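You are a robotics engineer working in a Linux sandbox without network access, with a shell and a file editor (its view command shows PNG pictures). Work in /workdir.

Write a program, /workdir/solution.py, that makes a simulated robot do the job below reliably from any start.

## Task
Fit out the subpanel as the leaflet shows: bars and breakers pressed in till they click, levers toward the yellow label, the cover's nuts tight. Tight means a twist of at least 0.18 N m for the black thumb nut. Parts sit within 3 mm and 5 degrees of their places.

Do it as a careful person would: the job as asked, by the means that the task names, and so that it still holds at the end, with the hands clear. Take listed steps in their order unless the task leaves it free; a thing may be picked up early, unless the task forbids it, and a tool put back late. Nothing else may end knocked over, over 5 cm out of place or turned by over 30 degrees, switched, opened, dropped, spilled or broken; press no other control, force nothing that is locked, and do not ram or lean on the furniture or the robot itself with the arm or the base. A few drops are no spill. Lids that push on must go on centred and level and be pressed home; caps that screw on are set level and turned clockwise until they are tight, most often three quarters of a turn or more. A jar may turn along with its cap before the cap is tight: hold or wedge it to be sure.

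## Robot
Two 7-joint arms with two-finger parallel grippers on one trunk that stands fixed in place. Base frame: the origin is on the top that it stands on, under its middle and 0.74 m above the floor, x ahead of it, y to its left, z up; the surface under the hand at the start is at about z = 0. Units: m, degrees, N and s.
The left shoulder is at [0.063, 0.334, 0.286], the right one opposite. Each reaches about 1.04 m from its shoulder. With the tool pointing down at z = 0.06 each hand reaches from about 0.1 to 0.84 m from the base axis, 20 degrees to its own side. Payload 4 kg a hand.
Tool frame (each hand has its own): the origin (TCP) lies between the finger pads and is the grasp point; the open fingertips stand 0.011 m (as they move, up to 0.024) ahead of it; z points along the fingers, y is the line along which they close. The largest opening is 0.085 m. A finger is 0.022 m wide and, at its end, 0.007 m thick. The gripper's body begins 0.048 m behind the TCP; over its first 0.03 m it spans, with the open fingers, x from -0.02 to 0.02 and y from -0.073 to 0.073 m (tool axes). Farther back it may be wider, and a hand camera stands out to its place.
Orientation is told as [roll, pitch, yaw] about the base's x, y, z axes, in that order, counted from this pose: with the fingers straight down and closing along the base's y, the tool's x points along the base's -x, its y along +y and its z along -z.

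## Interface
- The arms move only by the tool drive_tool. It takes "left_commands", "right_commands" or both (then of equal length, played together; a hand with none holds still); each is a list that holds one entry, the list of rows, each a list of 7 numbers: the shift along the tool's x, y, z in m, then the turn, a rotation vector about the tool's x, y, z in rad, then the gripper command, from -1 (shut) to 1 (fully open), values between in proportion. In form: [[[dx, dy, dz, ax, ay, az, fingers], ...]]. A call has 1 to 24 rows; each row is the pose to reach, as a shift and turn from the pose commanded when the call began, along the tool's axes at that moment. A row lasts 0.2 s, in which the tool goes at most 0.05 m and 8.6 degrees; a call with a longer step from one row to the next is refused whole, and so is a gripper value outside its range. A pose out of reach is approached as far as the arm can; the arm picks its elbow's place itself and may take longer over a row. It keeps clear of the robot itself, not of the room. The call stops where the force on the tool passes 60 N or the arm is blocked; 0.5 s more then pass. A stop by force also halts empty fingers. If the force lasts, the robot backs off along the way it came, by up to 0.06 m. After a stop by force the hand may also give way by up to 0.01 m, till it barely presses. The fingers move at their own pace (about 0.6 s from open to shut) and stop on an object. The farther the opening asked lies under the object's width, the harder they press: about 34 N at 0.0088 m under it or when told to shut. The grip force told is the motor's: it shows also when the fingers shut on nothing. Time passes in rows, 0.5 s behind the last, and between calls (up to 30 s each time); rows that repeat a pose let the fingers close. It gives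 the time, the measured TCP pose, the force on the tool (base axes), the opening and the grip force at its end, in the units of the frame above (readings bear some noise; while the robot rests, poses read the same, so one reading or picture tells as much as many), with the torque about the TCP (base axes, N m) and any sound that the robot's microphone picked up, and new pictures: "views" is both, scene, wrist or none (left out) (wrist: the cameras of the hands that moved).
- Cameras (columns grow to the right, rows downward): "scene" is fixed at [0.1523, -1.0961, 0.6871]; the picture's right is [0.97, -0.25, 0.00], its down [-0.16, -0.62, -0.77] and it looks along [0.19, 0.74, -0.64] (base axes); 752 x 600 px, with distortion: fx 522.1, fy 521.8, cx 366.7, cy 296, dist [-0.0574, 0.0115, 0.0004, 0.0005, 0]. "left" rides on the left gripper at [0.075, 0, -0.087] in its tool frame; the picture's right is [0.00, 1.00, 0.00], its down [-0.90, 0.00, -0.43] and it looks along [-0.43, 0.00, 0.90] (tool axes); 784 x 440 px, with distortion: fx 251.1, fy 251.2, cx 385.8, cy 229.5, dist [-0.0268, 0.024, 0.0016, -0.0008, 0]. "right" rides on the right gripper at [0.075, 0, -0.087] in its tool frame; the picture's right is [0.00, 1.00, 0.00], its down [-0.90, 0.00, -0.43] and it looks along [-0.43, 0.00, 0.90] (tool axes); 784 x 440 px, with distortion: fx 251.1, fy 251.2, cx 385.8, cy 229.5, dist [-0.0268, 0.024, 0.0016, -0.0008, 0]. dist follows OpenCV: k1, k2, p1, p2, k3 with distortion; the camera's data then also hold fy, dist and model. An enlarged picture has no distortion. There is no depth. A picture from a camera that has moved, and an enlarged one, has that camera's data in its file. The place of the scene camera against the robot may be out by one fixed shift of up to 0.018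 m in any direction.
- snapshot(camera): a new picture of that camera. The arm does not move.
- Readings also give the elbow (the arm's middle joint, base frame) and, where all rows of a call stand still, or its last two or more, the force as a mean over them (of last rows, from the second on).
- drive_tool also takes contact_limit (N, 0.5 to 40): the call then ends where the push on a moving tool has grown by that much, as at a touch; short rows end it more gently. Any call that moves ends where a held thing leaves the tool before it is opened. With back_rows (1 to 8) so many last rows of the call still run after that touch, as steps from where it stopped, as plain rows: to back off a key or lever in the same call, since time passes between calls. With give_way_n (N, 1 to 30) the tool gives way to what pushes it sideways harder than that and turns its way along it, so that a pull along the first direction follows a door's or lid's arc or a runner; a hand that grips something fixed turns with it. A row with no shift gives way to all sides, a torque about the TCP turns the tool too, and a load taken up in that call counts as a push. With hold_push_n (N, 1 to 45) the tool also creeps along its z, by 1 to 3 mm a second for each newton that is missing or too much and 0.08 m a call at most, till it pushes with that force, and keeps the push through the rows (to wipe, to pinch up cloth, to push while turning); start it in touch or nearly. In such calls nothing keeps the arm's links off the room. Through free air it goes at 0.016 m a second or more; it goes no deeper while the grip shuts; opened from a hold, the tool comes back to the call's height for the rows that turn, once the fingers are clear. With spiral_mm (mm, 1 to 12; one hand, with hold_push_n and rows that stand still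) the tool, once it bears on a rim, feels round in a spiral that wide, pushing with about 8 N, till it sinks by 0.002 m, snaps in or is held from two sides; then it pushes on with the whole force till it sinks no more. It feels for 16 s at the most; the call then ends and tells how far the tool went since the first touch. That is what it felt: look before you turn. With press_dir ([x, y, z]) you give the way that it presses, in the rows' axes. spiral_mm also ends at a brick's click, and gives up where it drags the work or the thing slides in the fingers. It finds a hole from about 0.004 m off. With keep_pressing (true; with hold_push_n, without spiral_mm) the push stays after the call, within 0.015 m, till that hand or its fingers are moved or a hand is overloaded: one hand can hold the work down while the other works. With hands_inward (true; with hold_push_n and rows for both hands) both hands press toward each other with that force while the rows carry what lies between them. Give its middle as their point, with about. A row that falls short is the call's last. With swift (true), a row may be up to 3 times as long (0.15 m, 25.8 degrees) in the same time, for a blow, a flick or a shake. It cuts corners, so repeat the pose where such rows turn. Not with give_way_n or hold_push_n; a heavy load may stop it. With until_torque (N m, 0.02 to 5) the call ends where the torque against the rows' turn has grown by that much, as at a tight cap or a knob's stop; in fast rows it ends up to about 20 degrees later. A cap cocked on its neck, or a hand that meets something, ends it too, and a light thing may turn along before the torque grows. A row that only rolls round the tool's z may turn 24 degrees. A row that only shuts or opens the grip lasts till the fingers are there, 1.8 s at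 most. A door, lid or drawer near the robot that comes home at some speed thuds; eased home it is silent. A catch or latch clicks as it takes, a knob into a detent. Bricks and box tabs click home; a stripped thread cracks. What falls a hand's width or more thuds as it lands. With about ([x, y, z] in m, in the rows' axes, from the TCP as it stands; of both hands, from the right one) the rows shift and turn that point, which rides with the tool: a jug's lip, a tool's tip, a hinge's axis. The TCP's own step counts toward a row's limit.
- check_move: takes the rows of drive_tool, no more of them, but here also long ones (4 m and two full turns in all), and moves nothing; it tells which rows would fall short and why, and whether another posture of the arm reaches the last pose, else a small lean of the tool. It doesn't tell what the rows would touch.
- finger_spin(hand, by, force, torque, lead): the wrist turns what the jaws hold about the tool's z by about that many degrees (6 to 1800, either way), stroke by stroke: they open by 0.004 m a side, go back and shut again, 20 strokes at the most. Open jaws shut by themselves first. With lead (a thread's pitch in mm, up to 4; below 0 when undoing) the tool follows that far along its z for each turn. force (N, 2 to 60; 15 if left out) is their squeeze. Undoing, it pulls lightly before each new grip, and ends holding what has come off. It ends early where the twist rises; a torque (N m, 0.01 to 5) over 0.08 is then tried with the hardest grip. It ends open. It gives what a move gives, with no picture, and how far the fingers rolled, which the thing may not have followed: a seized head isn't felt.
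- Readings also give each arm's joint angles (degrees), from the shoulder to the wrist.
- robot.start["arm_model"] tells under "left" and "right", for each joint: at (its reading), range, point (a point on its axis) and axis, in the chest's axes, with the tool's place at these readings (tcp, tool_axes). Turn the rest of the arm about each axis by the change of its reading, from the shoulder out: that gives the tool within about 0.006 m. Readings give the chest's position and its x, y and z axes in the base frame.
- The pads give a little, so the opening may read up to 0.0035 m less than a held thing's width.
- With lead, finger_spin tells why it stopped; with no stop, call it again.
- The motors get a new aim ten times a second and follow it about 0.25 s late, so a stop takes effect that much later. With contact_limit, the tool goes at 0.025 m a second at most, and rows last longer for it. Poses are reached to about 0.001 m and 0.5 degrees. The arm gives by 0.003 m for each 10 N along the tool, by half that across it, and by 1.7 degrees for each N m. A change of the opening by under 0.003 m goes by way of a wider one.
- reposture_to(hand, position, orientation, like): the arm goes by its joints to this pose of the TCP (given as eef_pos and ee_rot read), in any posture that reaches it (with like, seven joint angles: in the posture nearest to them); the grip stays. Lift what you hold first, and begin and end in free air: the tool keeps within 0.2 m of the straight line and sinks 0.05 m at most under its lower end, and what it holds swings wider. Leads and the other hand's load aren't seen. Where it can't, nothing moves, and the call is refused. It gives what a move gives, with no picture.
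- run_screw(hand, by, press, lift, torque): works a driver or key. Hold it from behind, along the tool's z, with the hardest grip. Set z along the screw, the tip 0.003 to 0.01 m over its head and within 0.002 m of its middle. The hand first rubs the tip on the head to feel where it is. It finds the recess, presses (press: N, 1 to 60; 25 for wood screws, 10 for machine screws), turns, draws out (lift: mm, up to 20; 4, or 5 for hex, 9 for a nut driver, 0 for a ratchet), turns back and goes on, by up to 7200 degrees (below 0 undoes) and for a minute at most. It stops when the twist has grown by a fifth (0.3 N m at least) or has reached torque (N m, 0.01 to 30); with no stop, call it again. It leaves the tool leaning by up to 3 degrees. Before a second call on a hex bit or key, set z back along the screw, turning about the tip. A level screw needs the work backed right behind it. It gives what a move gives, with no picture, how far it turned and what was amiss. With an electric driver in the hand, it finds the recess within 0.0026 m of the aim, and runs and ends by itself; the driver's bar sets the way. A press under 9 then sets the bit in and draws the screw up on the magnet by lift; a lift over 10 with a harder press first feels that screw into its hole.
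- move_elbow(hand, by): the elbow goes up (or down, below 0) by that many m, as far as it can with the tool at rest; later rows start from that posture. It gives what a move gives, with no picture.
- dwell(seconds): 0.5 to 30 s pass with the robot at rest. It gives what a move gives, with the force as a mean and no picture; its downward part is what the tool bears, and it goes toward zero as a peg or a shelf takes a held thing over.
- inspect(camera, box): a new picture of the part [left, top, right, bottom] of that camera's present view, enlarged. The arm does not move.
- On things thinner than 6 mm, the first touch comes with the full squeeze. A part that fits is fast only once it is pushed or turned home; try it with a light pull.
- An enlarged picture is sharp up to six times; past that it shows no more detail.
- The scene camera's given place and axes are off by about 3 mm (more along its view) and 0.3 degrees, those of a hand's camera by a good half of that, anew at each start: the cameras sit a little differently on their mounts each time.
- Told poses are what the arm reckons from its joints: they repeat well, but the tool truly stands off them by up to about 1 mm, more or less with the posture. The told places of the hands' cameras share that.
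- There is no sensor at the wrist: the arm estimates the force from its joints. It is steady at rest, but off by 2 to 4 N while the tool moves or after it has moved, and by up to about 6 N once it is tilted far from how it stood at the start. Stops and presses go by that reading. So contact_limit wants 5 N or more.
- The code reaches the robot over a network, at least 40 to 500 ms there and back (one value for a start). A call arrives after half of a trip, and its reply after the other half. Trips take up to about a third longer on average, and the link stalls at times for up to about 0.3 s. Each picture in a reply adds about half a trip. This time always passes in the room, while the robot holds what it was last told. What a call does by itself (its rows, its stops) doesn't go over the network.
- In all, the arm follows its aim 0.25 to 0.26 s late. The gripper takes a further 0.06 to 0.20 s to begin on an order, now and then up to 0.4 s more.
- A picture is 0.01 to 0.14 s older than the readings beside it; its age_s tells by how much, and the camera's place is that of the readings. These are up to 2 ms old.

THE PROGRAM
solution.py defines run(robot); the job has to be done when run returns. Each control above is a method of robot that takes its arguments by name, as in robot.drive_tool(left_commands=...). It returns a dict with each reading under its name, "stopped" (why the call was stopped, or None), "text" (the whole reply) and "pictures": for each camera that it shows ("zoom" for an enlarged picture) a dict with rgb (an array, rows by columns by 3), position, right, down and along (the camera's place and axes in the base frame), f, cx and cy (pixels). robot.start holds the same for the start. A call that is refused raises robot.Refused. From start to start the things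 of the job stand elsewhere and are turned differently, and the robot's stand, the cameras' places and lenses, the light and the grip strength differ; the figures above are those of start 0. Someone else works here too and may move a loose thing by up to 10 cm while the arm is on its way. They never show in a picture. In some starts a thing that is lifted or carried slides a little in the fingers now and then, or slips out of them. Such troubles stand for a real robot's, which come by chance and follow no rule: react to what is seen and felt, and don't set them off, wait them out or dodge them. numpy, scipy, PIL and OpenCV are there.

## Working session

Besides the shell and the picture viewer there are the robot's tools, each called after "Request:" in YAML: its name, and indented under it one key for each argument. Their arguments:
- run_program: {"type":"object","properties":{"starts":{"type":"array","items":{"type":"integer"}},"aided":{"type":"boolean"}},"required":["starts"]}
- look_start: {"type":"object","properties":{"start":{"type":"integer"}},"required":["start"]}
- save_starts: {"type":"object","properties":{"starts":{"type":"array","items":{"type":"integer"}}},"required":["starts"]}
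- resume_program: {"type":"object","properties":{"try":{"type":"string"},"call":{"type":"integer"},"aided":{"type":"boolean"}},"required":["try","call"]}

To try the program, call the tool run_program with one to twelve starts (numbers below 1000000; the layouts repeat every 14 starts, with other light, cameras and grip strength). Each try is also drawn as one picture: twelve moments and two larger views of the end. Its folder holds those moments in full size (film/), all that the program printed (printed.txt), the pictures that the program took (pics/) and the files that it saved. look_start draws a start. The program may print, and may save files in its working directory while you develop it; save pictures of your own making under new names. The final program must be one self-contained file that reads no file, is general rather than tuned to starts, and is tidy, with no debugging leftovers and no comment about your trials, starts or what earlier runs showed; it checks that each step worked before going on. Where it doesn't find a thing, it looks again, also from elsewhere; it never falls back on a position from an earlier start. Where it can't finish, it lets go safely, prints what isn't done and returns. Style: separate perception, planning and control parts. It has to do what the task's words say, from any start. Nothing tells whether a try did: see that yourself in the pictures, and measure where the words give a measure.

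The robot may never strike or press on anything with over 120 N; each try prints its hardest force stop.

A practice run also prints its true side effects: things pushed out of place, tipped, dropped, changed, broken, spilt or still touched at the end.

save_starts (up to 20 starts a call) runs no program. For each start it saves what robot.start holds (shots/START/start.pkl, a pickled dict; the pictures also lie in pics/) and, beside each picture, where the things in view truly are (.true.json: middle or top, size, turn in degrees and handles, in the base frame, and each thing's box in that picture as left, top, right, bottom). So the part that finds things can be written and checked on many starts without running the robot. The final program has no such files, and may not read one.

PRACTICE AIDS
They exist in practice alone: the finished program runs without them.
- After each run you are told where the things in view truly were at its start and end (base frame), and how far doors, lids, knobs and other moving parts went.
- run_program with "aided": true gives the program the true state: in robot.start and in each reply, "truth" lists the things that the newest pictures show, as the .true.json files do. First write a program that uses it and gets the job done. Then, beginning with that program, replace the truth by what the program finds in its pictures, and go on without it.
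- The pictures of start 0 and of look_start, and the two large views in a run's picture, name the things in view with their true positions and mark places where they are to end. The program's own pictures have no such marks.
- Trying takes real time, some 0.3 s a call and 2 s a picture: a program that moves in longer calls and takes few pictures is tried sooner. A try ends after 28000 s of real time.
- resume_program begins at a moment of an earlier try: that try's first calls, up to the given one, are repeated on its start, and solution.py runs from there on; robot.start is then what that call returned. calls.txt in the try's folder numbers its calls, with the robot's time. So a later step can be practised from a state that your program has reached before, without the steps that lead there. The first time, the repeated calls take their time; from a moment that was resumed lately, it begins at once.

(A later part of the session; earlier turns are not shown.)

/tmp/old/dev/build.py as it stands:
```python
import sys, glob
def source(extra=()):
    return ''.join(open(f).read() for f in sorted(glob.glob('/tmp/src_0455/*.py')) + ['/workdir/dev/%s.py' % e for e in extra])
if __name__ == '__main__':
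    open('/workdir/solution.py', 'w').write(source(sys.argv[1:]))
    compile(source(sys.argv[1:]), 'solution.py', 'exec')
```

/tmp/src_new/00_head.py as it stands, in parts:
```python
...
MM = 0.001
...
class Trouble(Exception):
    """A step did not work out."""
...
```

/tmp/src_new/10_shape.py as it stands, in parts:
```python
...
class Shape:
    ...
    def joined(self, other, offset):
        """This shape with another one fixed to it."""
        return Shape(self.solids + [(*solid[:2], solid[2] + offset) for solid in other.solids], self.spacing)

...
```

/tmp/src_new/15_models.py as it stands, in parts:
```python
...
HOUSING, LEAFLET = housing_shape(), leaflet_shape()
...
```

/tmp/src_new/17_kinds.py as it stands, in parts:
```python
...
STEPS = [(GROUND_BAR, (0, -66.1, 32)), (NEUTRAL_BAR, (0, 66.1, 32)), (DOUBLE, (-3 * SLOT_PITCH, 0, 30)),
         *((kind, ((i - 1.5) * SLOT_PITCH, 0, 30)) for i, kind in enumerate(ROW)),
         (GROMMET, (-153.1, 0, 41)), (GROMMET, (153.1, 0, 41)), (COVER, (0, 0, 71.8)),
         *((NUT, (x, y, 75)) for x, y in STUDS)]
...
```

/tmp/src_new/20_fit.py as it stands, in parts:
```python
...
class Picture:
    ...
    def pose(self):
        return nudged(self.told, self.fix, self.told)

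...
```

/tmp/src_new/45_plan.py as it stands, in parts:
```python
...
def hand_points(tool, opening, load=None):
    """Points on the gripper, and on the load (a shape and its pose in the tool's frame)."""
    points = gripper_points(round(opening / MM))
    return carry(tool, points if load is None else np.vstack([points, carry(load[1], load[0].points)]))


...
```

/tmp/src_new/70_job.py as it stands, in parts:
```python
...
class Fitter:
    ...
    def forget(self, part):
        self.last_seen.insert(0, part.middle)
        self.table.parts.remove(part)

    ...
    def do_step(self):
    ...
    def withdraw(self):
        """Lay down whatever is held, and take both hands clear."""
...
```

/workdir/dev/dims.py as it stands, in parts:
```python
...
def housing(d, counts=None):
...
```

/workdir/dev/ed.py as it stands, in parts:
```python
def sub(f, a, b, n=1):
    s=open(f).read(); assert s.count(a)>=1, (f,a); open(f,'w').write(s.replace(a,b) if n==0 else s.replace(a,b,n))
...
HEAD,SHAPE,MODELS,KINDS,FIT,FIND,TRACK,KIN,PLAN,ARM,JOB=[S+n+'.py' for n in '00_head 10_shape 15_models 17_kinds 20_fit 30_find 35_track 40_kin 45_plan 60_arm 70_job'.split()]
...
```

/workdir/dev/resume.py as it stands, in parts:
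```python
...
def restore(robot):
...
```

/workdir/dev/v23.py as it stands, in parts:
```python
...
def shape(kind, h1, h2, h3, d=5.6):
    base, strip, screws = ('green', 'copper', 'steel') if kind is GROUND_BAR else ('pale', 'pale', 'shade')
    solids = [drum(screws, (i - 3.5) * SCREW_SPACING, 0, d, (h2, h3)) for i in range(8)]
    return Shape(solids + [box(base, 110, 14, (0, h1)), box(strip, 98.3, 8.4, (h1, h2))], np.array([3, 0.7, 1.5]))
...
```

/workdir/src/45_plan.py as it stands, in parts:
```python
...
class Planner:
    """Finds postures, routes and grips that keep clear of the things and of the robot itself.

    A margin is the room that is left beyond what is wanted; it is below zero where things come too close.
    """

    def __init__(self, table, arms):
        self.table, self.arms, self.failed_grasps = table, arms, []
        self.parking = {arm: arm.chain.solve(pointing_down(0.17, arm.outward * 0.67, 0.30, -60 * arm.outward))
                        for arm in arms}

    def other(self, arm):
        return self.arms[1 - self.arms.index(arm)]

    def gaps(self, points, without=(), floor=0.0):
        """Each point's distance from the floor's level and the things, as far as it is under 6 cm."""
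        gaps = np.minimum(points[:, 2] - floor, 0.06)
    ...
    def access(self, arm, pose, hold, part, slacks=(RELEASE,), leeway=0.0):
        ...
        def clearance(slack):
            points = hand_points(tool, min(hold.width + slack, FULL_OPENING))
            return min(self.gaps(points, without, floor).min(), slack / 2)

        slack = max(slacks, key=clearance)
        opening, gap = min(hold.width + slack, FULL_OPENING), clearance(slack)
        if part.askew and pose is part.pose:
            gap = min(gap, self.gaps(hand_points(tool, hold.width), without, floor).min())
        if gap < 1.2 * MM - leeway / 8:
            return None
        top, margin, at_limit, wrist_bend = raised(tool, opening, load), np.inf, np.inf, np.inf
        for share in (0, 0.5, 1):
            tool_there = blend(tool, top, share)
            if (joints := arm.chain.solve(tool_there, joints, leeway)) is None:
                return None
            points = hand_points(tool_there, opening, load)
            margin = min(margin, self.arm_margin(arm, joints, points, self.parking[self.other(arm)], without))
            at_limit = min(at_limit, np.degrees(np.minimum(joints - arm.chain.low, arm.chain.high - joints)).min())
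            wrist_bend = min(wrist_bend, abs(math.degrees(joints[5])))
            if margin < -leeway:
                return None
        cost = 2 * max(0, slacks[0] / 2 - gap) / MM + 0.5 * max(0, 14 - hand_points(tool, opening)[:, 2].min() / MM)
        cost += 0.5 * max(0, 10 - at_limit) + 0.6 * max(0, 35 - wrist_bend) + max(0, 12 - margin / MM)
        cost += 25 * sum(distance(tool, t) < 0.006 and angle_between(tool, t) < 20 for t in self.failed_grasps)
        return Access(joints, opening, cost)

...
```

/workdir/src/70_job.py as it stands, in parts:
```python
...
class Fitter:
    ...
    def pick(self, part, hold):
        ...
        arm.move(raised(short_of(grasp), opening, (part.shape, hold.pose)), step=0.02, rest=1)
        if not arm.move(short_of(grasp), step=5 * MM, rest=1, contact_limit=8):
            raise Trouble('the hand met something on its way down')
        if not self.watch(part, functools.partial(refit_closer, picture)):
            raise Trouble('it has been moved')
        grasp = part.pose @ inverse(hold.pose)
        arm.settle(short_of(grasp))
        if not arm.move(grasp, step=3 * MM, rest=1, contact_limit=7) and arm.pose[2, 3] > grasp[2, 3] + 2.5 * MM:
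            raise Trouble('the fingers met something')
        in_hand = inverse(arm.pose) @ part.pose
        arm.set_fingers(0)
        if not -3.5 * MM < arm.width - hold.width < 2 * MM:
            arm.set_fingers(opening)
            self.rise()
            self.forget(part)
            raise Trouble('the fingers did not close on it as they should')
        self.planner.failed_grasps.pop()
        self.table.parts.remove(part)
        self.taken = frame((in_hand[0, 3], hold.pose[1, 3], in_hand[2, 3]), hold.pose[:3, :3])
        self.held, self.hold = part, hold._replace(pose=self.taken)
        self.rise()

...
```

```bash
cd /workdir; sed -n 380,480p src/70_job.py; cat src/60_arm.py
```

```text
        if not strokes:
            raise Trouble('there is no room to turn it')
        self.prepare(strokes.arm)
        self.go(strokes.arm, strokes.joints)
        offset = self.seen_in_seat(NUT, seat)[:3, 3]
        self.go(strokes.arm, strokes.joints)
        self.run_down(seat, strokes, offset)
        if not strokes.hold.lean and not self.arm.meets_torque(self.TIGHTENING_TORQUE, min(strokes.arc, 60)):
            raise Trouble('it is not tight yet')
        if self.seen_in_seat(NUT, seat)[2, 3] > max(4.5 * MM, offset[2] - NUT.thread / 2):
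            raise Trouble('it is not down yet')

    # The steps

    def regain_order(self, seat):
        """After a setback: get the hand up, and lay down what it holds."""
        self.check_grip()
        self.rise()
        if self.held:
            place = self.planner.laying_aside(self.arm, self.held, self.hold, seat)
            self.set_down(self.held.pose if place is None else place)

    def fetch(self, kind, seat):
        """Bring a part one trip nearer to its seat, or into it."""
        if kind in self.missing() and self.searches < self.SEARCHES:
            self.search(kind, seat)
            self.searches += kind in self.missing()
        transfer = self.planner.transfer(kind, seat)
        if transfer and not transfer.arm.calibrated:
            self.prepare(transfer.arm)
            transfer = self.planner.transfer(kind, seat)
        if not transfer:
            for part in [part for part in self.table.parts if part.kind is kind]:
                self.forget(part)
            raise Trouble('none is in sight and within reach')
        self.prepare(transfer.arm)
        self.pick(transfer.part, transfer.hold)
        if transfer.seat is None:
            self.set_down(transfer.place)
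        else:
            self.install(transfer.seat)
            self.placed = transfer.seat

    def advance(self, kind, seat):
        """Take a step as far as one trip goes. Returns whether the part is fitted now."""
        self.regain_order(seat)
        if self.placed is None:
            self.fetch(kind, seat)
        if self.placed is None:
            return False
        if kind.thread:
            self.tighten(seat)
        elif np.linalg.norm((offset := self.seen_in_seat(kind, self.placed))[:3, 3]) > 3 * MM and not kind.clicks:
            self.table.parts.append(Thing(kind.shape, self.table.housing.pose @ self.placed @ offset, kind, askew=True))
            self.placed = None
            raise Trouble('it is not home in its seat')
        self.placed = None
        return True

    def do_step(self):
        kind, offset = self.steps[0][0], np.array(self.steps[0][1]) * MM
        self.planner.failed_grasps.clear()
        self.searches = 0
        for _ in range(self.ATTEMPTS):
            try:
                if self.advance(kind, frame(offset)):
                    self.table.housing.shape = self.table.housing.shape.joined(kind.shape, offset)
                    self.steps.pop(0)
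                    return
            except Trouble as trouble:
                print(f'{kind.name}: {trouble}')
        raise Trouble(f'the {kind.name} could not be fitted')

    def withdraw(self):
        """Lay down whatever is held, and take both hands clear."""
        try:
            self.regain_order(np.eye(4))
        except Trouble:
            if self.held:
                self.arm.lower(TRAVEL_HEIGHT + 0.05, 6)
                self.let_go()
                self.rise()
        with contextlib.suppress(Trouble):
            self.take_over(self.planner.other(self.arm))


def run(robot):
    fitter = Fitter(robot)
    try:
        fitter.survey()
        while fitter.steps:
            fitter.do_step()
        print('The subpanel is fitted out.')
    except Exception as trouble:  # Whatever the cause, the hands still have to let go safely.
        print(f'Stopped: {trouble}. Not done: {", ".join(kind.name for kind, _ in fitter.steps)}.')
    fitter.withdraw()


# ======================================================================================================================
# Control: one arm
# ======================================================================================================================

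class Link:
    """The line to the robot. It keeps the last readings, and whether the last sound was that of a catch taking."""

    def __init__(self, robot):
        self.robot, self.readings, self.clicked = robot, dict(robot.start), False

    def call(self, control, **arguments):
        try:
            reply = getattr(self.robot, control)(**arguments)
        except self.robot.Refused as refusal:
            raise Trouble(f'{control} was refused: {refusal}') from None
        for sound in re.findall('snap|click|pop', str(reply.get('heard'))):
            self.clicked = sound != 'pop'
        self.readings.update(reply)
        return reply


class Arm:
    """Moves one hand by poses in the base frame and takes its camera's pictures."""

    def __init__(self, link, side):
        self.link, self.side, self.outward = link, side, 1 if side == 'left' else -1
        self.chain = Chain(link.readings, side)
        self.aim, self.opening, self.stopped = self.pose, FULL_OPENING, None
        self.camera_fix, self.calibrated = np.zeros(6), False
        lens = link.readings['pictures'][side]
        self.focal, self.centre = lens['f'], np.array([lens['cx'], lens['cy']])
        self.picture_size = np.array(lens['rgb'].shape[1::-1])

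    def reading(self, name):
        return np.array(self.link.readings[f'{self.side}_{name}'], float)

    @property
    def pose(self):
        return frame(self.reading('eef_pos'),
                     Rotation.from_euler('xyz', self.reading('ee_rot'), degrees=True).as_matrix() @ TOOL_DOWN)

    @property
    def joints(self):
        return np.radians(self.reading('joint angles'))

    @property
    def width(self):
        return float(self.reading('gripper_width'))

    def command(self, control, goal, **arguments):
        """Make a call that should end at the goal. Returns whether it got there without a stop."""
        self.stopped = self.link.call(control, **arguments)['stopped']
        self.aim = self.pose if self.stopped or goal is None else goal
        return not self.stopped

    def rows(self, poses, openings):
        rows = []
        for pose, opening in zip(poses, openings):
            step, fingers = inverse(self.aim) @ pose, float(np.clip(2 * opening / FULL_OPENING - 1, -1, 1))
            rows.append([*step[:3, 3].tolist(), *rotation_vector(step[:3, :3]).tolist(), fingers])
        return {f'{self.side}_commands': [rows]}

    def follow(self, poses, **options):
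        """Drive through the poses, one to a row. Returns whether the last one was commanded without a stop."""
        parts = (poses[first:first + 24] for first in range(0, len(poses), 24))
        return all(self.command('drive_tool', part[-1], views='none', **self.rows(part, [self.opening] * 24), **options)
                   for part in parts)

    def steps(self, waypoints, step, rest=0):
        """Rows along the waypoints, none longer than `step` or 7.5 degrees, easing in and out."""
        poses = [self.aim, *waypoints]
        lengths = [max(distance(a, b) / step, angle_between(a, b) / 7.5, 1e-6) for a, b in itertools.pairwise(poses)]
        marks = np.r_[0, np.cumsum(lengths)]
        sizes = np.ones(math.ceil(marks[-1] - 1e-3) or 1)
        if len(sizes) > 2:
            sizes = np.r_[0.35, 0.7, sizes[2:], 0.65, 0.3]
        rows = []
        for mark in np.cumsum(sizes) / sizes.sum() * marks[-1]:
            i = min(np.searchsorted(marks, mark, 'right') - 1, len(lengths) - 1)
            rows.append(blend(poses[i], poses[i + 1], min(1.0, (mark - marks[i]) / lengths[i])))
        return rows + rows[-1:] * rest

    def move(self, *waypoints, step=0.044, rest=0, **options):
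        return self.follow(self.steps(waypoints, step, rest), **options)

    def settle(self, target):
        """Go to a pose nearby in free air and take out what error remains."""
        self.move(target, step=0.02, rest=1)
        for _ in range(2):
            if distance(self.pose, target) < 0.3 * MM and angle_between(self.pose, target) < 0.25:
                break
            self.aim = self.pose
            self.follow([target] * 2)

    def lower(self, depth, force):
        """Go straight down slowly until the push has grown by the force. Returns whether it did."""
        return not self.move(shift(z=-depth) @ self.aim, step=1.8 * MM, contact_limit=force)

    def reposture(self, joints, halvings=4):
        """Go by the joints to a posture, in shorter stretches if the way is refused as a whole."""
        pose = self.chain.forward(joints)[0]
        angles = Rotation.from_matrix(pose[:3, :3] @ TOOL_DOWN).as_euler('xyz', degrees=True)
        try:
            return self.command('reposture_to', pose, hand=self.side, position=pose[:3, 3].tolist(),
                                orientation=angles.tolist(), like=np.degrees(joints).tolist())
        except Trouble:
            if not halvings:
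                raise
        return all(self.reposture(goal, halvings - 1) for goal in ((self.joints + joints) / 2, joints))

    def set_fingers(self, opening):
        self.opening = min(opening, FULL_OPENING)
        self.follow([self.aim])

    def stroke(self, poses, squeeze, stages):
        """Shut the fingers to `squeeze` and turn through the poses, in so many stages.

        Returns whether the opening changed from stage to stage: the pads then slide over the ridges of what they hold.
        """
        self.set_fingers(squeeze)
        widths = [self.width]
        for stage in np.array_split(poses, stages):
            if not self.follow(list(stage)):
                raise Trouble(f'the {self.side} hand was stopped: {self.stopped}')
            widths.append(self.width)
        return np.ptp(widths) > 0.5 * MM

    def meets_torque(self, torque, degrees):
        """Whether what is between the fingers resists with the torque within so many degrees of a clockwise turn."""
        self.command('finger_spin', None, hand=self.side, by=degrees, force=30, torque=torque, lead=THREAD_PITCH / MM)
        self.opening = self.width
        return 'torque' in str(self.stopped)

    def look(self, points, margin=0.0):
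        """An enlarged picture that holds these points and a margin around them."""
        local = carry(inverse(self.pose @ CAMERA_ON_TOOL), np.atleast_2d(points))
        depth = np.maximum(local[:, 2:], 0.02)
        pixels, border = self.centre + self.focal * local[:, :2] / depth, self.focal * margin / depth + 4
        low, high = (np.clip(v, 0, self.picture_size) for v in ((pixels - border).min(0), (pixels + border).max(0)))
        size = self.picture_size * max(((high - low) / self.picture_size).max(), 1 / 6)
        corner = np.clip((low + high - size) / 2, 0, self.picture_size - size)
        return self.picture(corner, size)

    def look_around(self, share):
        """A picture of a share of the camera's view, on the side away from the fingers."""
        return self.picture(np.array([self.picture_size[0] * (1 - share) / 2, 0]), self.picture_size * share)

    def picture(self, corner, size):
        reply = self.link.call('inspect', camera=self.side, box=[int(round(v)) for v in (*corner, *(corner + size))])
        return Picture(reply['pictures']['zoom'], self.camera_fix, self.pose, self.width)
```

```bash
cd /workdir; cat src/00_head.py src/17_kinds.py; grep -n "met something" runs/035_start4/printed.txt | head; cat dev/ed.py; cat dev/build.py
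```

```text
"""Fit out the subpanel: bars, breakers, grommets, cover and thumb nuts, in the leaflet's order.

The file has these parts: geometry, the models of the things, perception, planning, and control. Things are found by
their colours in the hand cameras' pictures and then located by fitting their models to the pictures' edges.
Poses are 4 x 4 matrices in the base frame, lengths are in metres (the models' tables are in millimetres).
"""
import collections
import contextlib
import functools
import itertools
import math
import re

import cv2
import numpy as np
from scipy.spatial.distance import cdist
from scipy.spatial.transform import Rotation

MM = 0.001
UP = np.array([0.0, 0.0, 1.0])
TOOL_DOWN = np.diag([-1.0, 1.0, -1.0])


class Trouble(Exception):
    """A step did not work out."""


# ======================================================================================================================
# Geometry
# ======================================================================================================================

def frame(position=(0, 0, 0), axes=None):
    pose = np.eye(4)
    pose[:3, 3] = position
    if axes is not None:
        pose[:3, :3] = axes
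    return pose


def shift(x=0.0, y=0.0, z=0.0):
    return frame((x, y, z))


def rotation(vector):
    return cv2.Rodrigues(np.asarray(vector, float))[0]


def rotation_vector(axes):
    return Rotation.from_matrix(axes).as_rotvec()


def turn(axis, degrees):
    return frame(axes=rotation(np.eye(3)['xyz'.index(axis)] * math.radians(degrees)))


def standing(x, y, z, yaw):
    return shift(x, y, z) @ turn('z', yaw)


def inverse(pose):
    axes = pose[:3, :3].T
    return frame(-axes @ pose[:3, 3], axes)


def carry(pose, points):
    return np.asarray(points) @ pose[:3, :3].T + pose[:3, 3]


def nudged(pose, twist, pivot):
    """The pose moved by (x, y, z) and turned by a rotation vector, both in the pivot's frame."""
    return pivot @ frame(twist[:3], rotation(twist[3:])) @ inverse(pivot) @ pose


def pointing_down(x, y, z, yaw):
    return standing(x, y, z, yaw) @ frame(axes=TOOL_DOWN)


def yaw_of(pose):
    return math.degrees(math.atan2(pose[1, 0], pose[0, 0]))


def tilt_of(pose):
    return math.degrees(math.acos(np.clip(pose[2, 2], -1, 1)))


def distance(a, b):
    return float(np.linalg.norm(a[:3, 3] - b[:3, 3]))


def angle_between(a, b):
    return math.degrees(np.linalg.norm(rotation_vector(a[:3, :3].T @ b[:3, :3])))


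def unit(vectors):
    return vectors / np.maximum(np.linalg.norm(vectors, axis=-1, keepdims=True), 1e-12)


def blend(a, b, share):
    spin = rotation_vector(a[:3, :3].T @ b[:3, :3])
    return frame(a[:3, 3] + share * (b[:3, 3] - a[:3, 3]), a[:3, :3] @ rotation(share * spin))


# A grip closes along the thing's y, turned by `facing`, on faces `width` apart; the fingertips pass `centre` by `bite`.
Grip = collections.namedtuple('Grip', 'centre facing width bite')
ALONG_X, ALONG_Y, ALONG_Z = turn('z', 90), np.eye(4), turn('x', -90)


class Kind:
    """What is known of a sort of part beforehand. Lengths are given in millimetres.

    `mark` is the colour that gives it away and `patches` are where that shows. `grips` serve for fitting it and
    `spare_grips` for moving it about. `tumbles` are the turns from upright in which it can lie, in groups: the later
    the group, the more trips it can take to right it. `turns` are those in which it fits its seat. It begins to engage
    `lead_in` over its seat, and is lowered that far `aside` of its neighbour.
    """

    def __init__(self, name, shape, mark, patches, grips, spare_grips=(), tumbles=(), turns=(0, 180), clicks=False,
                 lead_in=0, aside=0, thread=0):
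        self.name, self.shape, self.mark, self.turns, self.clicks = name, shape, mark, turns, clicks
        self.patches = np.array(patches) * MM
        self.lead_in, self.aside, self.thread = lead_in * MM, aside * MM, thread * MM
        self.grips, self.spare_grips = ([Grip(np.array(c) * MM, facing, w * MM, b * MM) for c, facing, w, b in group]
                                        for group in (grips, spare_grips))
        self.rest_groups = [[self.resting(turn(*tumble)) for tumble in group] for group in ([('x', 0)], *tumbles)]
        self.rests = sum(self.rest_groups, [])

    def resting(self, pose):
        middle = carry(pose, self.shape.middle)
        return shift(-middle[0], -middle[1], -carry(pose, self.shape.points)[:, 2].min()) @ pose

    def rest_of(self, pose):
        """The rest that is most like the way a part so posed lies."""
        return max(self.rests,
                   key=lambda rest: rest[2, :3] @ pose[2, :3] + 2 * rest[2, 2] * pose[2, 2] - rest[2, 2] ** 2)

    def better_rests(self, rest):
        return sum(itertools.takewhile(lambda group: not any(other is rest for other in group), self.rest_groups), [])

    def nearest_alike(self, pose, earlier):
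        """Of the poses in which the part looks the same as in this one, the nearest to an earlier pose."""
        alike = (pose @ turn('z', degrees) for degrees in (range(360) if self.thread else self.turns))
        return min(alike, key=lambda other: angle_between(other, earlier))


def breaker_kind(colour, poles=1):
    across = 24.5 + (poles - 1) * SLOT_PITCH
    return Kind(f'{colour} breaker', breaker_shape(colour, poles), colour, [(0, -3, 50)],
                [((0, 0, 48), ALONG_Y, 49.8, 7)],
                [((0, 0, 42), ALONG_X, across, 10), ((0, 0, 22), ALONG_X, across, 8), ((0, 0, 22), ALONG_Y, 75, 8)],
                [[('y', 90), ('y', -90), ('x', 90), ('x', -90)]], turns=(0,), clicks=True, lead_in=9, aside=1.5)


def bar_kind(name, patches, *materials):
    return Kind(name, bar_shape(*materials), materials[0], [(x, 0, 14) for x in patches],
                [((0, 0, 19.9), ALONG_Y, 8.4, 2.5)],
                [((x, 0, z), *grip) for z, *grip in ((9, ALONG_Y, 14, 4), (12, ALONG_Z, 24, 3)) for x in (0, -30, 30)],
                [[('y', 90), ('y', -90)], [('x', 90)]], clicks=True, lead_in=5)


RED, YELLOW, BLUE, DOUBLE = breaker_kind('red'), breaker_kind('yellow'), breaker_kind('blue'), breaker_kind('green', 2)
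GROUND_BAR = bar_kind('green bar', (-50, 0, 50), 'green', 'copper', 'steel')
NEUTRAL_BAR = bar_kind('white bar', (0,), 'pale', 'pale', 'shade')
GROMMET = Kind('grommet', grommet_shape(), 'black', [(0, 0, 15)], [((0, 0, 22), ALONG_X, 15, 6.5)],
               [((0, 0, 17), ALONG_Y, 40, 6)],
               [[('y', 90), ('x', 90), ('x', -90)], [('x', 180)]], lead_in=31)
NUT = Kind('thumb nut', nut_shape(), 'black', [(0, 0, 14)],
           [((0, 0, 14), turn('z', yaw), 26, 3) for yaw in range(0, 180, 15)], (),
           [[('y', 51)], [('y', 90)], [('y', 180)]], turns=range(0, 360, 30), lead_in=13, thread=6)
COVER = Kind('cover', cover_shape(), 'plate', [(0, 0, 3)], [((0, y, 12), ALONG_Y, 11, 6) for y in (-61, 61)],
             lead_in=24)
THREAD_PITCH, TABLE_LEVEL, TABLE_WIDTH = 1 * MM, -0.5 * MM, 1.245

# The leaflet's steps: each part with its seat in the housing's frame (millimetres).
ROW = (RED, YELLOW, BLUE, RED, BLUE, YELLOW)
STEPS = [(GROUND_BAR, (0, -66.1, 32)), (NEUTRAL_BAR, (0, 66.1, 32)), (DOUBLE, (-3 * SLOT_PITCH, 0, 30)),
         *((kind, ((i - 1.5) * SLOT_PITCH, 0, 30)) for i, kind in enumerate(ROW)),
         (GROMMET, (-153.1, 0, 41)), (GROMMET, (153.1, 0, 41)), (COVER, (0, 0, 71.8)),
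         *((NUT, (x, y, 75)) for x, y in STUDS)]


class Thing:
    """Something on the table, where it was last seen. One that is `askew` may lie at a slant on other things."""

    def __init__(self, shape, pose, kind=None, score=0.0, askew=False):
        self.shape, self.pose, self.kind, self.score, self.askew = shape, pose, kind, score, askew

    @property
    def middle(self):
        return carry(self.pose, self.shape.middle)

    @property
    def corners(self):
        return carry(self.pose, self.shape.corners)

    @property
    def level(self):
        return carry(self.pose, self.shape.points)[:, 2].min()


class Table:
    """All that has been seen. Until the leaflet is found, a slope across the whole table stands in for it."""

    def __init__(self):
        self.housing, self.parts, self.span, self.room = None, [], (-0.9, 0.9), np.empty((0, 3))
        self.mast = Thing(MAST_FOOT, np.eye(4))
        self.leaflet = Thing(Shape([box('white', 2000, (0, 328), (-2, 0))], 50), leaflet_pose(0.48, 0, -90))

    def holds(self, point):
        return 0.02 < point[0] < 0.64 and self.span[0] < point[1] < self.span[1]

    def things(self, without=()):
        return [t for t in (self.housing, self.leaflet, self.mast, *self.parts) if t is not None and t not in without]

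    def bodies(self, without=()):
        return [(t.shape, t.pose) for t in self.things(without)]
166:grommet: the fingers met something
171:grommet: the fingers met something
176:grommet: the fingers met something
181:grommet: the fingers met something
186:grommet: the fingers met something
191:grommet: the fingers met something
196:grommet: the fingers met something
201:grommet: the fingers met something
206:grommet: the fingers met something
def sub(f, a, b, n=1):
    s=open(f).read(); assert s.count(a)>=1, (f,a); open(f,'w').write(s.replace(a,b) if n==0 else s.replace(a,b,n))
def between(f, a, b, new):
    s=open(f).read(); i=s.index(a); k=s.index(b,i) if b else len(s); open(f,'w').write(s[:i]+new+s[k:])
S='/workdir/src/'
HEAD,SHAPE,MODELS,KINDS,FIT,FIND,TRACK,KIN,PLAN,ARM,JOB=[S+n+'.py' for n in '00_head 10_shape 15_models 17_kinds 20_fit 30_find 35_track 40_kin 45_plan 60_arm 70_job'.split()]
MOCK,REC='/workdir/dev/mock.py','/workdir/dev/rec.py'
import sys, glob
def source(extra=()):
    return ''.join(open(f).read() for f in sorted(glob.glob('/workdir/src/*.py')) + ['/workdir/dev/%s.py' % e for e in extra])
if __name__ == '__main__':
    open('/workdir/solution.py', 'w').write(source(sys.argv[1:]))
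    compile(source(sys.argv[1:]), 'solution.py', 'exec')
```

```bash
cd /workdir/dev; python3 - <<'E'
from ed import *
sub(PLAN, """    A margin is the room that is left beyond what is wanted; it is below zero where things come too close.
    \"\"\"

    def __init__(self, table, arms):
        self.table, self.arms, self.failed_grasps = table, arms, []
""", """    A margin is the room that is left beyond what is wanted; it is below zero where things come too close. Humps are
    points at which the fingertips have met something unseen.
    \"\"\"

    def __init__(self, table, arms):
        self.table, self.arms, self.failed_grasps, self.humps = table, arms, [], []
""")
sub(PLAN, """        if gap < 1.2 * MM - leeway / 8:
            return None
""", """        lowest = hand_points(tool, opening)[:, 2].min()
        humps = sum(np.linalg.norm(tool[:2, 3] - hump[:2]) < 0.03 and lowest < hump[2] + MM for hump in self.humps)
        if gap < 1.2 * MM - leeway / 8 or humps > 1:
            return None
""")
sub(PLAN, """0.5 * max(0, 14 - hand_points(tool, opening)[:, 2].min() / MM)
""", """0.5 * max(0, 14 - lowest / MM) + 25 * humps
""")
sub(JOB, """            raise Trouble('the fingers met something')
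""", """            self.planner.humps.append(np.r_[arm.pose[:2, 3], hand_points(arm.pose, opening)[:, 2].min()])
            raise Trouble('the fingers met something')
""")
sub(JOB, """                self.forget(part)
            raise Trouble('none is in sight and within reach')
""", """                self.forget(part)
            self.planner.humps.clear()
            raise Trouble('none is in sight and within reach')
""")
sub(JOB, """        self.planner.failed_grasps.pop()
""", """        self.planner.failed_grasps.pop()
        self.planner.humps.clear()
""")
E
cd ..; awk 'length>120' src/*.py; cat dev/x18.py; cat dev/resume.py; sed -n 150,215p runs/035_start4/printed.txt; ls runs/035_start4/*.pkl | tail -30
```

```text
_key = [0]
_survey0 = Fitter.survey
def _survey(self):
    _survey0(self)
    _key[0] = int(abs(self.link.robot.start['left_eef_pos'][0]) * 1e4)
    global STEPS
    keep = (0, 1, 2, 9, 10, 11, 12)
    self.steps = [s for i, s in enumerate(STEPS) if i in keep]
Fitter.survey = _survey
Fitter.ATTEMPTS, Fitter.SEARCHES = 10, 1
_dropped = set()
_pick0 = Fitter.pick
def _pick(self, part, hold):
    _pick0(self, part, hold)
    n = len(self.steps)
    if n in _dropped: return
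    _dropped.add(n); arm, kind = self.arm, part.kind
    rng = np.random.default_rng(_key[0] + n); sign = rng.choice([-1, 1])
    tip = {GROUND_BAR: [('x', 25)], NEUTRAL_BAR: [('x', 25)], DOUBLE: [('x', 55), ('y', 50)], GROMMET: [[('y', 30)], [('x', 60)]][n % 2],
           NUT: [('x', 60), ('y', 60), ('x', 40)], COVER: [('x', 3), ('y', 3)]}[kind]
    axis, deg = tip[rng.integers(len(tip))]
    pose = arm.aim @ self.hold.pose
    mid = pose @ frame(kind.shape.middle)
    goal = mid @ turn(axis, sign * deg) @ inverse(frame(kind.shape.middle)) @ inverse(self.hold.pose)
    if arm.chain.solve(goal, arm.joints) is None or hand_points(goal, hold.width)[:, 2].min() < 0.09:
        goal = mid @ turn(axis, -sign * deg) @ inverse(frame(kind.shape.middle)) @ inverse(self.hold.pose)
    back = arm.aim
    arm.move(shift(z=max(-0.03, 0.085 - hand_points(goal, hold.width)[:, 2].min())) @ goal, step=0.02, rest=1)
    log('DROPPING', kind.name, axis, deg)
    arm.set_fingers(min(hold.width + 0.03, FULL_OPENING)); arm.move(back); arm.set_fingers(0); self.rise()
Fitter.pick = _pick
_wrap(None, 'find_fallen', lambda r, pics, *a: 'fallen p%d %s' % (pics[-1].number, r and '%s %.2f' % (fmt(r.pose), r.score)))
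# usage: python3 resume.py STATEFILE  -> writes dev/xs.py, which defines restore(robot) -> Fitter
import sys, base64, pickle, zlib
d = pickle.load(open(sys.argv[1], 'rb'))
d['room'] = d['room'].astype('float32')
blob = base64.b64encode(zlib.compress(pickle.dumps(d))).decode()
open('/workdir/dev/xs.py', 'w').write('''

import base64, zlib, pickle
_S = pickle.loads(zlib.decompress(base64.b64decode(%r)))
def restore(robot):
    class R:
        Refused = robot.Refused
        def __getattr__(self, n): return getattr(robot, n)
    r = R(); r.start = dict(_S['start']); r.start['pictures'] = {s: dict(f=251.1, cx=385.8, cy=229.5, rgb=np.zeros((440, 784, 3), np.uint8)) for s in ('left', 'right')}
    f = Fitter(r); t = f.table
    f.link.readings.update({k: v for k, v in robot.start.items() if k not in ('arm_model', 'pictures')})
    f.link.call('dwell', seconds=0.5)
    for a, (fix, cal) in zip(f.arms, _S['fix']):
        a.aim, a.camera_fix[:], a.calibrated = a.pose, fix, cal
        a.opening = a.width
    t.housing = Thing(HOUSING, _S['housing']); t.leaflet = Thing(LEAFLET, _S['leaflet']); t.span = _S['span']; t.room = _S['room'].astype(float)
    t.parts = [Thing(KINDS[k].shape, p, KINDS[k]) for k, p in _S['parts']]
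    for kind, o in STEPS[:_S['done']]: t.housing.shape = t.housing.shape.joined(kind.shape, np.array(o) * MM)
    f.steps = list(STEPS[_S['done']:]); f.label_known = _S['label']; f.placed = _S['placed']
    f.arm = f.arms[_S['arm'] == 'right']
    if _S['hold']: f.hold = Hold(*_S['hold']); f.taken = f.hold.pose
    if _S['held']: f.held = Thing(KINDS[_S['held'][0]].shape, _S['held'][1], KINDS[_S['held'][0]]); f.arm.opening = 0
    _n[0] = _S['n']
    return f
''' % blob)
 732 c341    press True at [-0.2 -0.4 -0.8 | -0.1 -0.2 0.0] 
 735 c344    housing p63 [0.0 0.2 0.1 | 0.0 0.0 0.1] 0.90 
 735 c344    seat look p63 0.91 
 735 c344    in seat p63 [-0.1 -0.5 -0.6 | -0.0 0.0 0.0] 
 735 c344 == grommet ('right', '[218.1 214.7 9.8 | 88.9 90.0 -133.3]', 'relay [282.5 -53.5 8.3 | -120.0 90.0 0.0]', 'hold 20 cost 107') (7.0s)
 747 c347    resting p64 [218.0 213.8 10.6 | 163.7 90.0 -58.6] d [-0.7 0.7 -0.5 | 0.1 0.0 0.0] 0.96 
 754 c350    closer p65 [218.2 213.7 10.7 | 175.6 90.0 -46.7] d [-0.2 -0.1 -0.1 | -0.1 0.0 -0.0] 0.98 
 764 c356    picked w 40.0 (40.0) off [-0.7 0.0 -0.1 | 0.0 0.0 0.0] 
 767 c357 DROPPING grommet x 60
grommet: it slipped out of the fingers
 774 c363 find p66 
        grommet [190.2 218.0 9.6 | 71.9 90.0 91.9] 0.94 (2.4s)
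 774 c363 == grommet ('left', '[190.2 218.0 9.6 | 71.9 90.0 91.9]', 'relay [275.0 -40.5 0.0 | 0.0 0.0 30.0]', 'hold 18 cost 104') (1.3s)
 793 c370    resting p67 [188.4 218.1 10.7 | 76.9 90.0 97.3] d [-1.1 0.7 -1.7 | -0.4 -0.0 0.0] 0.97 
 800 c373    closer p68 [188.7 218.2 11.1 | 172.0 90.0 -167.6] d [-0.4 -0.1 0.3 | 0.0 0.0 -0.0] 0.98 
 806 c377      drive_tool 7 stopped: stopped in row 12 (left hand): the force on the tool changed by as muc | heard: None | F [0.3, -0.2, -0.4] z 34.5 w 52.5 
grommet: the fingers met something
 808 c378 == grommet ('left', '[188.7 218.2 11.1 | 172.0 90.0 -167.6]', 'relay [275.0 -40.5 0.0 | 0.0 0.0 30.0]', 'hold 18 cost 103') (1.3s)
 810 c380    resting p69 [188.6 217.9 10.6 | 168.7 90.0 -170.9] d [0.5 -0.2 -0.2 | 0.0 -0.0 0.0] 0.97 
 817 c383    closer p70 [189.2 218.2 11.4 | 148.3 90.0 168.7] d [-0.8 0.1 0.6 | 0.0 0.0 0.0] 0.98 
 823 c387      drive_tool 7 stopped: stopped in row 12 (left hand): the force on the tool changed by as muc | heard: None | F [-1.0, 0.8, -0.3] z 34.8 w 52.5 
grommet: the fingers met something
 826 c388 == grommet ('left', '[189.2 218.2 11.4 | 148.3 90.0 168.7]', 'relay [275.0 -40.5 0.0 | 0.0 0.0 30.0]', 'hold 18 cost 128') (1.3s)
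 828 c390    resting p71 [188.5 217.9 10.8 | 146.3 90.0 166.6] d [0.6 -0.0 -0.8 | 0.0 -0.0 0.0] 0.97 
 835 c393    closer p72 [188.7 218.2 11.2 | 147.2 89.9 167.6] d [-0.4 0.2 0.3 | 0.0 0.0 0.0] 0.98 
 841 c397      drive_tool 7 stopped: stopped in row 12 (left hand): the force on the tool changed by as muc | heard: None | F [-1.6, -0.8, 0.5] z 34.6 w 52.5 
grommet: the fingers met something
 843 c398 == grommet ('left', '[188.7 218.2 11.2 | 147.2 89.9 167.6]', 'relay [275.0 -40.5 0.0 | 0.0 0.0 30.0]', 'hold 18 cost 153') (1.3s)
 846 c400    resting p73 [188.3 218.0 10.8 | 144.6 89.9 165.0] d [0.4 0.0 -0.4 | -0.0 -0.0 0.0] 0.97 
 853 c403    closer p74 [188.7 218.2 11.4 | 141.7 89.9 162.1] d [-0.6 0.1 0.5 | 0.0 0.0 0.0] 0.98 
 859 c407      drive_tool 7 stopped: stopped in row 12 (left hand): the force on the tool changed by as muc | heard: None | F [-2.0, -0.5, 1.2] z 34.2 w 52.5 
grommet: the fingers met something
 861 c408 == grommet ('left', '[188.7 218.2 11.4 | 141.7 89.9 162.1]', 'relay [275.0 -40.5 0.0 | 0.0 0.0 30.0]', 'hold 18 cost 178') (1.3s)
 864 c410    resting p75 [188.4 217.9 10.9 | 140.4 89.9 160.7] d [0.4 -0.2 -0.4 | -0.0 -0.0 0.0] 0.97 
 870 c413    closer p76 [188.6 218.0 11.1 | 152.8 89.9 173.1] d [-0.1 -0.0 0.1 | 0.0 0.0 -0.0] 0.98 
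 876 c417      drive_tool 7 stopped: stopped in row 11 (left hand): the force on the tool changed by as muc | heard: None | F [-0.2, -0.7, -1.4] z 34.3 w 52.5 
grommet: the fingers met something
 879 c418 == grommet ('left', '[188.6 218.0 11.1 | 152.8 89.9 173.1]', 'relay [275.0 -40.5 0.0 | 0.0 0.0 30.0]', 'hold 18 cost 203') (1.3s)
 881 c420    resting p77 [188.5 217.9 11.0 | 152.4 89.9 172.8] d [0.1 -0.0 -0.0 | -0.0 0.0 0.0] 0.97 
 888 c423    closer p78 [188.7 218.2 11.2 | 148.7 89.9 169.1] d [-0.2 0.2 0.2 | -0.0 0.0 0.0] 0.98 
 894 c427      drive_tool 7 stopped: stopped in row 12 (left hand): the force on the tool changed by as muc | heard: None | F [-0.4, -0.6, 0.9] z 34.4 w 52.5 
grommet: the fingers met something
 896 c428 == grommet ('left', '[188.7 218.2 11.2 | 148.7 89.9 169.1]', 'relay [275.0 -40.5 0.0 | 0.0 0.0 30.0]', 'hold 18 cost 228') (1.3s)
 899 c430    resting p79 [188.4 218.2 10.6 | 147.3 89.9 167.7] d [0.6 0.1 -0.3 | -0.0 -0.0 0.0] 0.97 
 906 c433    closer p80 [189.2 218.2 11.6 | 149.4 89.9 169.8] d [-1.0 -0.3 0.8 | 0.0 -0.0 -0.0] 0.93 
 912 c437      drive_tool 7 stopped: stopped in row 12 (left hand): the force on the tool changed by as muc | heard: None | F [-1.4, -1.5, 0.6] z 34.5 w 52.5 
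grommet: the fingers met something
 914 c438 == grommet ('left', '[189.2 218.2 11.6 | 149.4 89.9 169.8]', 'relay [275.0 -40.5 0.0 | 0.0 0.0 30.0]', 'hold 18 cost 253') (1.4s)
 917 c440    resting p81 [188.4 218.3 10.7 | 148.2 89.9 168.5] d [1.0 0.4 -0.7 | 0.0 -0.0 0.0] 0.97 
 924 c443    closer p82 [189.0 218.3 11.3 | 153.7 89.9 174.1] d [-0.7 -0.2 0.5 | -0.0 -0.0 -0.0] 0.98 
 930 c447      drive_tool 7 stopped: stopped in row 12 (left hand): the force on the tool changed by as muc | heard: None | F [-0.7, -0.9, -0.3] z 34.6 w 52.5 
grommet: the fingers met something
 932 c448 == grommet ('left', '[189.0 218.3 11.3 | 153.7 89.9 174.1]', 'relay [275.0 -40.5 0.0 | 0.0 0.0 30.0]', 'hold 18 cost 278') (1.4s)
 935 c450    resting p83 [188.4 218.0 10.7 | 151.9 89.9 172.3] d [0.7 -0.1 -0.7 | -0.0 -0.0 0.0] 0.97 
 942 c453    closer p84 [188.8 218.0 11.2 | 157.8 89.9 178.2] d [-0.5 -0.1 0.4 | -0.0 0.0 -0.0] 0.98 
 948 c457      drive_tool 7 stopped: stopped in row 12 (left hand): the force on the tool changed by as muc | heard: None | F [-1.2, -3.1, 0.9] z 34.5 w 52.5 
grommet: the fingers met something
Stopped: the grommet could not be fitted. Not done: grommet, cover, thumb nut.
runs/035_start4/p080.pkl
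runs/035_start4/p081.pkl
runs/035_start4/p082.pkl
runs/035_start4/p083.pkl
runs/035_start4/p084.pkl
runs/035_start4/state0023.pkl
runs/035_start4/state0046.pkl
runs/035_start4/state0074.pkl
runs/035_start4/state0101.pkl
runs/035_start4/state0107.pkl
runs/035_start4/state0128.pkl
runs/035_start4/state0149.pkl
runs/035_start4/state0172.pkl
runs/035_start4/state0198.pkl
runs/035_start4/state0214.pkl
runs/035_start4/state0229.pkl
runs/035_start4/state0249.pkl
runs/035_start4/state0274.pkl
runs/035_start4/state0294.pkl
runs/035_start4/state0318.pkl
runs/035_start4/state0344.pkl
runs/035_start4/state0360.pkl
runs/035_start4/state0377.pkl
runs/035_start4/state0387.pkl
runs/035_start4/state0397.pkl
runs/035_start4/state0407.pkl
runs/035_start4/state0417.pkl
runs/035_start4/state0427.pkl
runs/035_start4/state0437.pkl
runs/035_start4/state0447.pkl
```

```bash
cd /workdir; cp -r src /tmp/src_new2; python3 dev/resume.py runs/035_start4/state0377.pkl; cat > dev/x19.py <<'E'

def run(robot):
    f = restore(robot)
    f.table.housing.shape = HOUSING
    for i in (0, 1, 2, 9):
        kind, o = STEPS[i]; f.table.housing.shape = f.table.housing.shape.joined(kind.shape, np.array(o) * MM)
    f.steps = [STEPS[10]]
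    f.ATTEMPTS = 9
    try:
        f.do_step()
    except Trouble as t:
        print('STOP', t)
    f.withdraw()
E
python3 dev/build.py rec xs x19; (cd dev; for l in 2 9; do OMP_NUM_THREADS=1 python3 -W ignore mock.py 0.15 $l > /tmp/mock_$l.txt 2>&1 & done) ; nproc
```

```text
2
```

Request:
resume_program:
  try: "035_start4"
  call: 377

```text
start 4: the program ran to its end; ended at 1175 s after 169 calls; force stops 0; side effects: none; picture: runs/036_start4/film.png
truly, at the start (base frame, m): subpanel housing middle [0.297, -0.243, 0.044], turned 178.0 degrees; cable grommet middle [0.088, 0.218, 0.015], turned 24.0 degrees; cable grommet middle [0.219, 0.214, 0.019], turned -42.0 degrees; subpanel cover middle [0.294, -0.594, 0.015], turned 9.0 degrees; green double breaker middle [0.265, 0.335, 0.033], turned -176.0 degrees; red breaker middle [0.348, 0.315, 0.033], turned 72.0 degrees; yellow breaker middle [0.113, -0.047, 0.033], turned 32.0 degrees; blue breaker middle [0.451, 0.082, 0.037], turned 35.0 degrees; red breaker middle [0.3, 0.133, 0.037], turned 29.0 degrees; blue breaker middle [0.116, 0.108, 0.033], turned 172.0 degrees; yellow breaker middle [0.425, 0.217, 0.037], turned -59.0 degrees; white neutral bar middle [0.269, -0.397, 0.012], turned -170.0 degrees; green ground bar middle [0.307, 0.045, 0.016], turned 180.0 degrees; black thumb nut middle [0.178, 0.124, 0.015], turned -86.0 degrees; black thumb nut middle [0.487, -0.021, 0.011], turned -38.0 degrees; brown cover tray middle [0.294, -0.594, 0.007], turned -81.0 degrees
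truly, at the end (base frame, m): subpanel housing middle [0.297, -0.243, 0.044], turned 178.0 degrees; cable grommet middle [0.449, -0.248, 0.056], turned -2.0 degrees; cable grommet middle [0.144, -0.238, 0.06], turned 178.0 degrees; subpanel cover middle [0.294, -0.594, 0.015], turned 9.0 degrees; green double breaker middle [0.373, -0.245, 0.063], turned 179.0 degrees; red breaker middle [0.389, 0.313, 0.033], turned 84.0 degrees; yellow breaker middle [0.113, -0.047, 0.033], turned 32.0 degrees; blue breaker middle [0.451, 0.082, 0.037], turned 35.0 degrees; red breaker middle [0.3, 0.133, 0.037], turned 29.0 degrees; blue breaker middle [0.116, 0.108, 0.033], turned 172.0 degrees; yellow breaker middle [0.425, 0.217, 0.037], turned -59.0 degrees; white neutral bar middle [0.295, -0.309, 0.044], turned -2.0 degrees; green ground bar middle [0.299, -0.177, 0.044], turned 178.0 degrees; black thumb nut middle [0.178, 0.124, 0.015], turned -86.0 degrees; black thumb nut middle [0.487, -0.021, 0.011], turned -38.0 degrees; brown cover tray middle [0.294, -0.594, 0.007], turned -81.0 degrees
3] z 84.2 w 15.1 
1097 c127    press False at [0.3 0.3 3.6 | 0.2 0.2 0.1] 
1107 c132      drive_tool 8 stopped: stopped in row 23 (left hand): the force on the tool changed by as muc | heard: None | F [-0.3, 0.7, 1.1] z 84.3 w 15.1 
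1110 c133      drive_tool 16 stopped: stopped in row 8 (left hand): the force on the tool changed by as much | heard: None | F [-2.3, -0.2, 0.3] z 84.3 w 15.1 
1110 c133    press False at [-0.2 -0.4 3.7 | 0.2 0.2 0.1] 
1119 c138      drive_tool 8 stopped: stopped in row 23 (left hand): the force on the tool changed by as muc | heard: None | F [-1.7, 1.8, 0.2] z 84.2 w 15.1 
1122 c139      drive_tool 16 stopped: stopped in row 9 (left hand): the force on the tool changed by as much | heard: None | F [-1.4, 0.1, 1.1] z 84.2 w 15.1 
1122 c139    press False at [0.3 -0.2 3.6 | 0.0 -0.1 0.3] 
1132 c144      drive_tool 8 stopped: stopped in row 23 (left hand): the force on the tool changed by as muc | heard: None | F [-1.2, 3.0, -0.5] z 84.5 w 15.1 
1134 c145      drive_tool 16 stopped: stopped in row 8 (left hand): the force on the tool changed by as much | heard: None | F [-0.7, 1.0, -1.1] z 84.5 w 15.1 
1134 c145    press False at [0.2 -0.5 3.9 | 0.0 -0.1 -0.2] 
1141 c150      drive_tool 8 stopped: stopped in row 8 (left hand): the force on the tool changed by as much | heard: None | F [-1.4, 0.7, 0.6] z 111.2 w 15.1 
1143 c151      drive_tool 16 stopped: stopped in row 8 (left hand): the force on the tool changed by as much | heard: None | F [-3.1, -0.4, -0.9] z 111.3 w 15.1 
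1143 c151    press False at [2.4 -0.2 30.7 | 0.1 0.1 0.1] 
1149 c156      drive_tool 8 stopped: stopped in row 7 (left hand): the force on the tool changed by as much | heard: None | F [-0.6, 0.1, -0.2] z 111.1 w 15.1 
1151 c157      drive_tool 16 stopped: stopped in row 8 (left hand): the force on the tool changed by as much | heard: None | F [-1.4, -1.3, 0.5] z 111.1 w 15.1 
1151 c157    press False at [-2.3 -0.4 30.5 | 0.1 0.1 -0.4] 
1157 c162      drive_tool 8 stopped: stopped in row 8 (left hand): the force on the tool changed by as much | heard: None | F [-1.4, 1.4, -1.1] z 111.2 w 15.1 
1162 c163      drive_tool 16 stopped: stopped in row 23 (left hand): the force on the tool changed by as muc | heard: None | F [-1.9, -1.2, -0.4] z 84.1 w 15.1 
1162 c163    press True at [-0.1 0.8 3.5 | -0.1 -0.1 0.1] 
1165 c166    housing p85 [-0.4 0.0 0.1 | -0.0 0.0 -0.1] 0.90 
1165 c166    seat look p85 0.80 
1165 c166    in seat p85 [0.1 -0.3 0.7 | -0.1 0.2 0.2]
```

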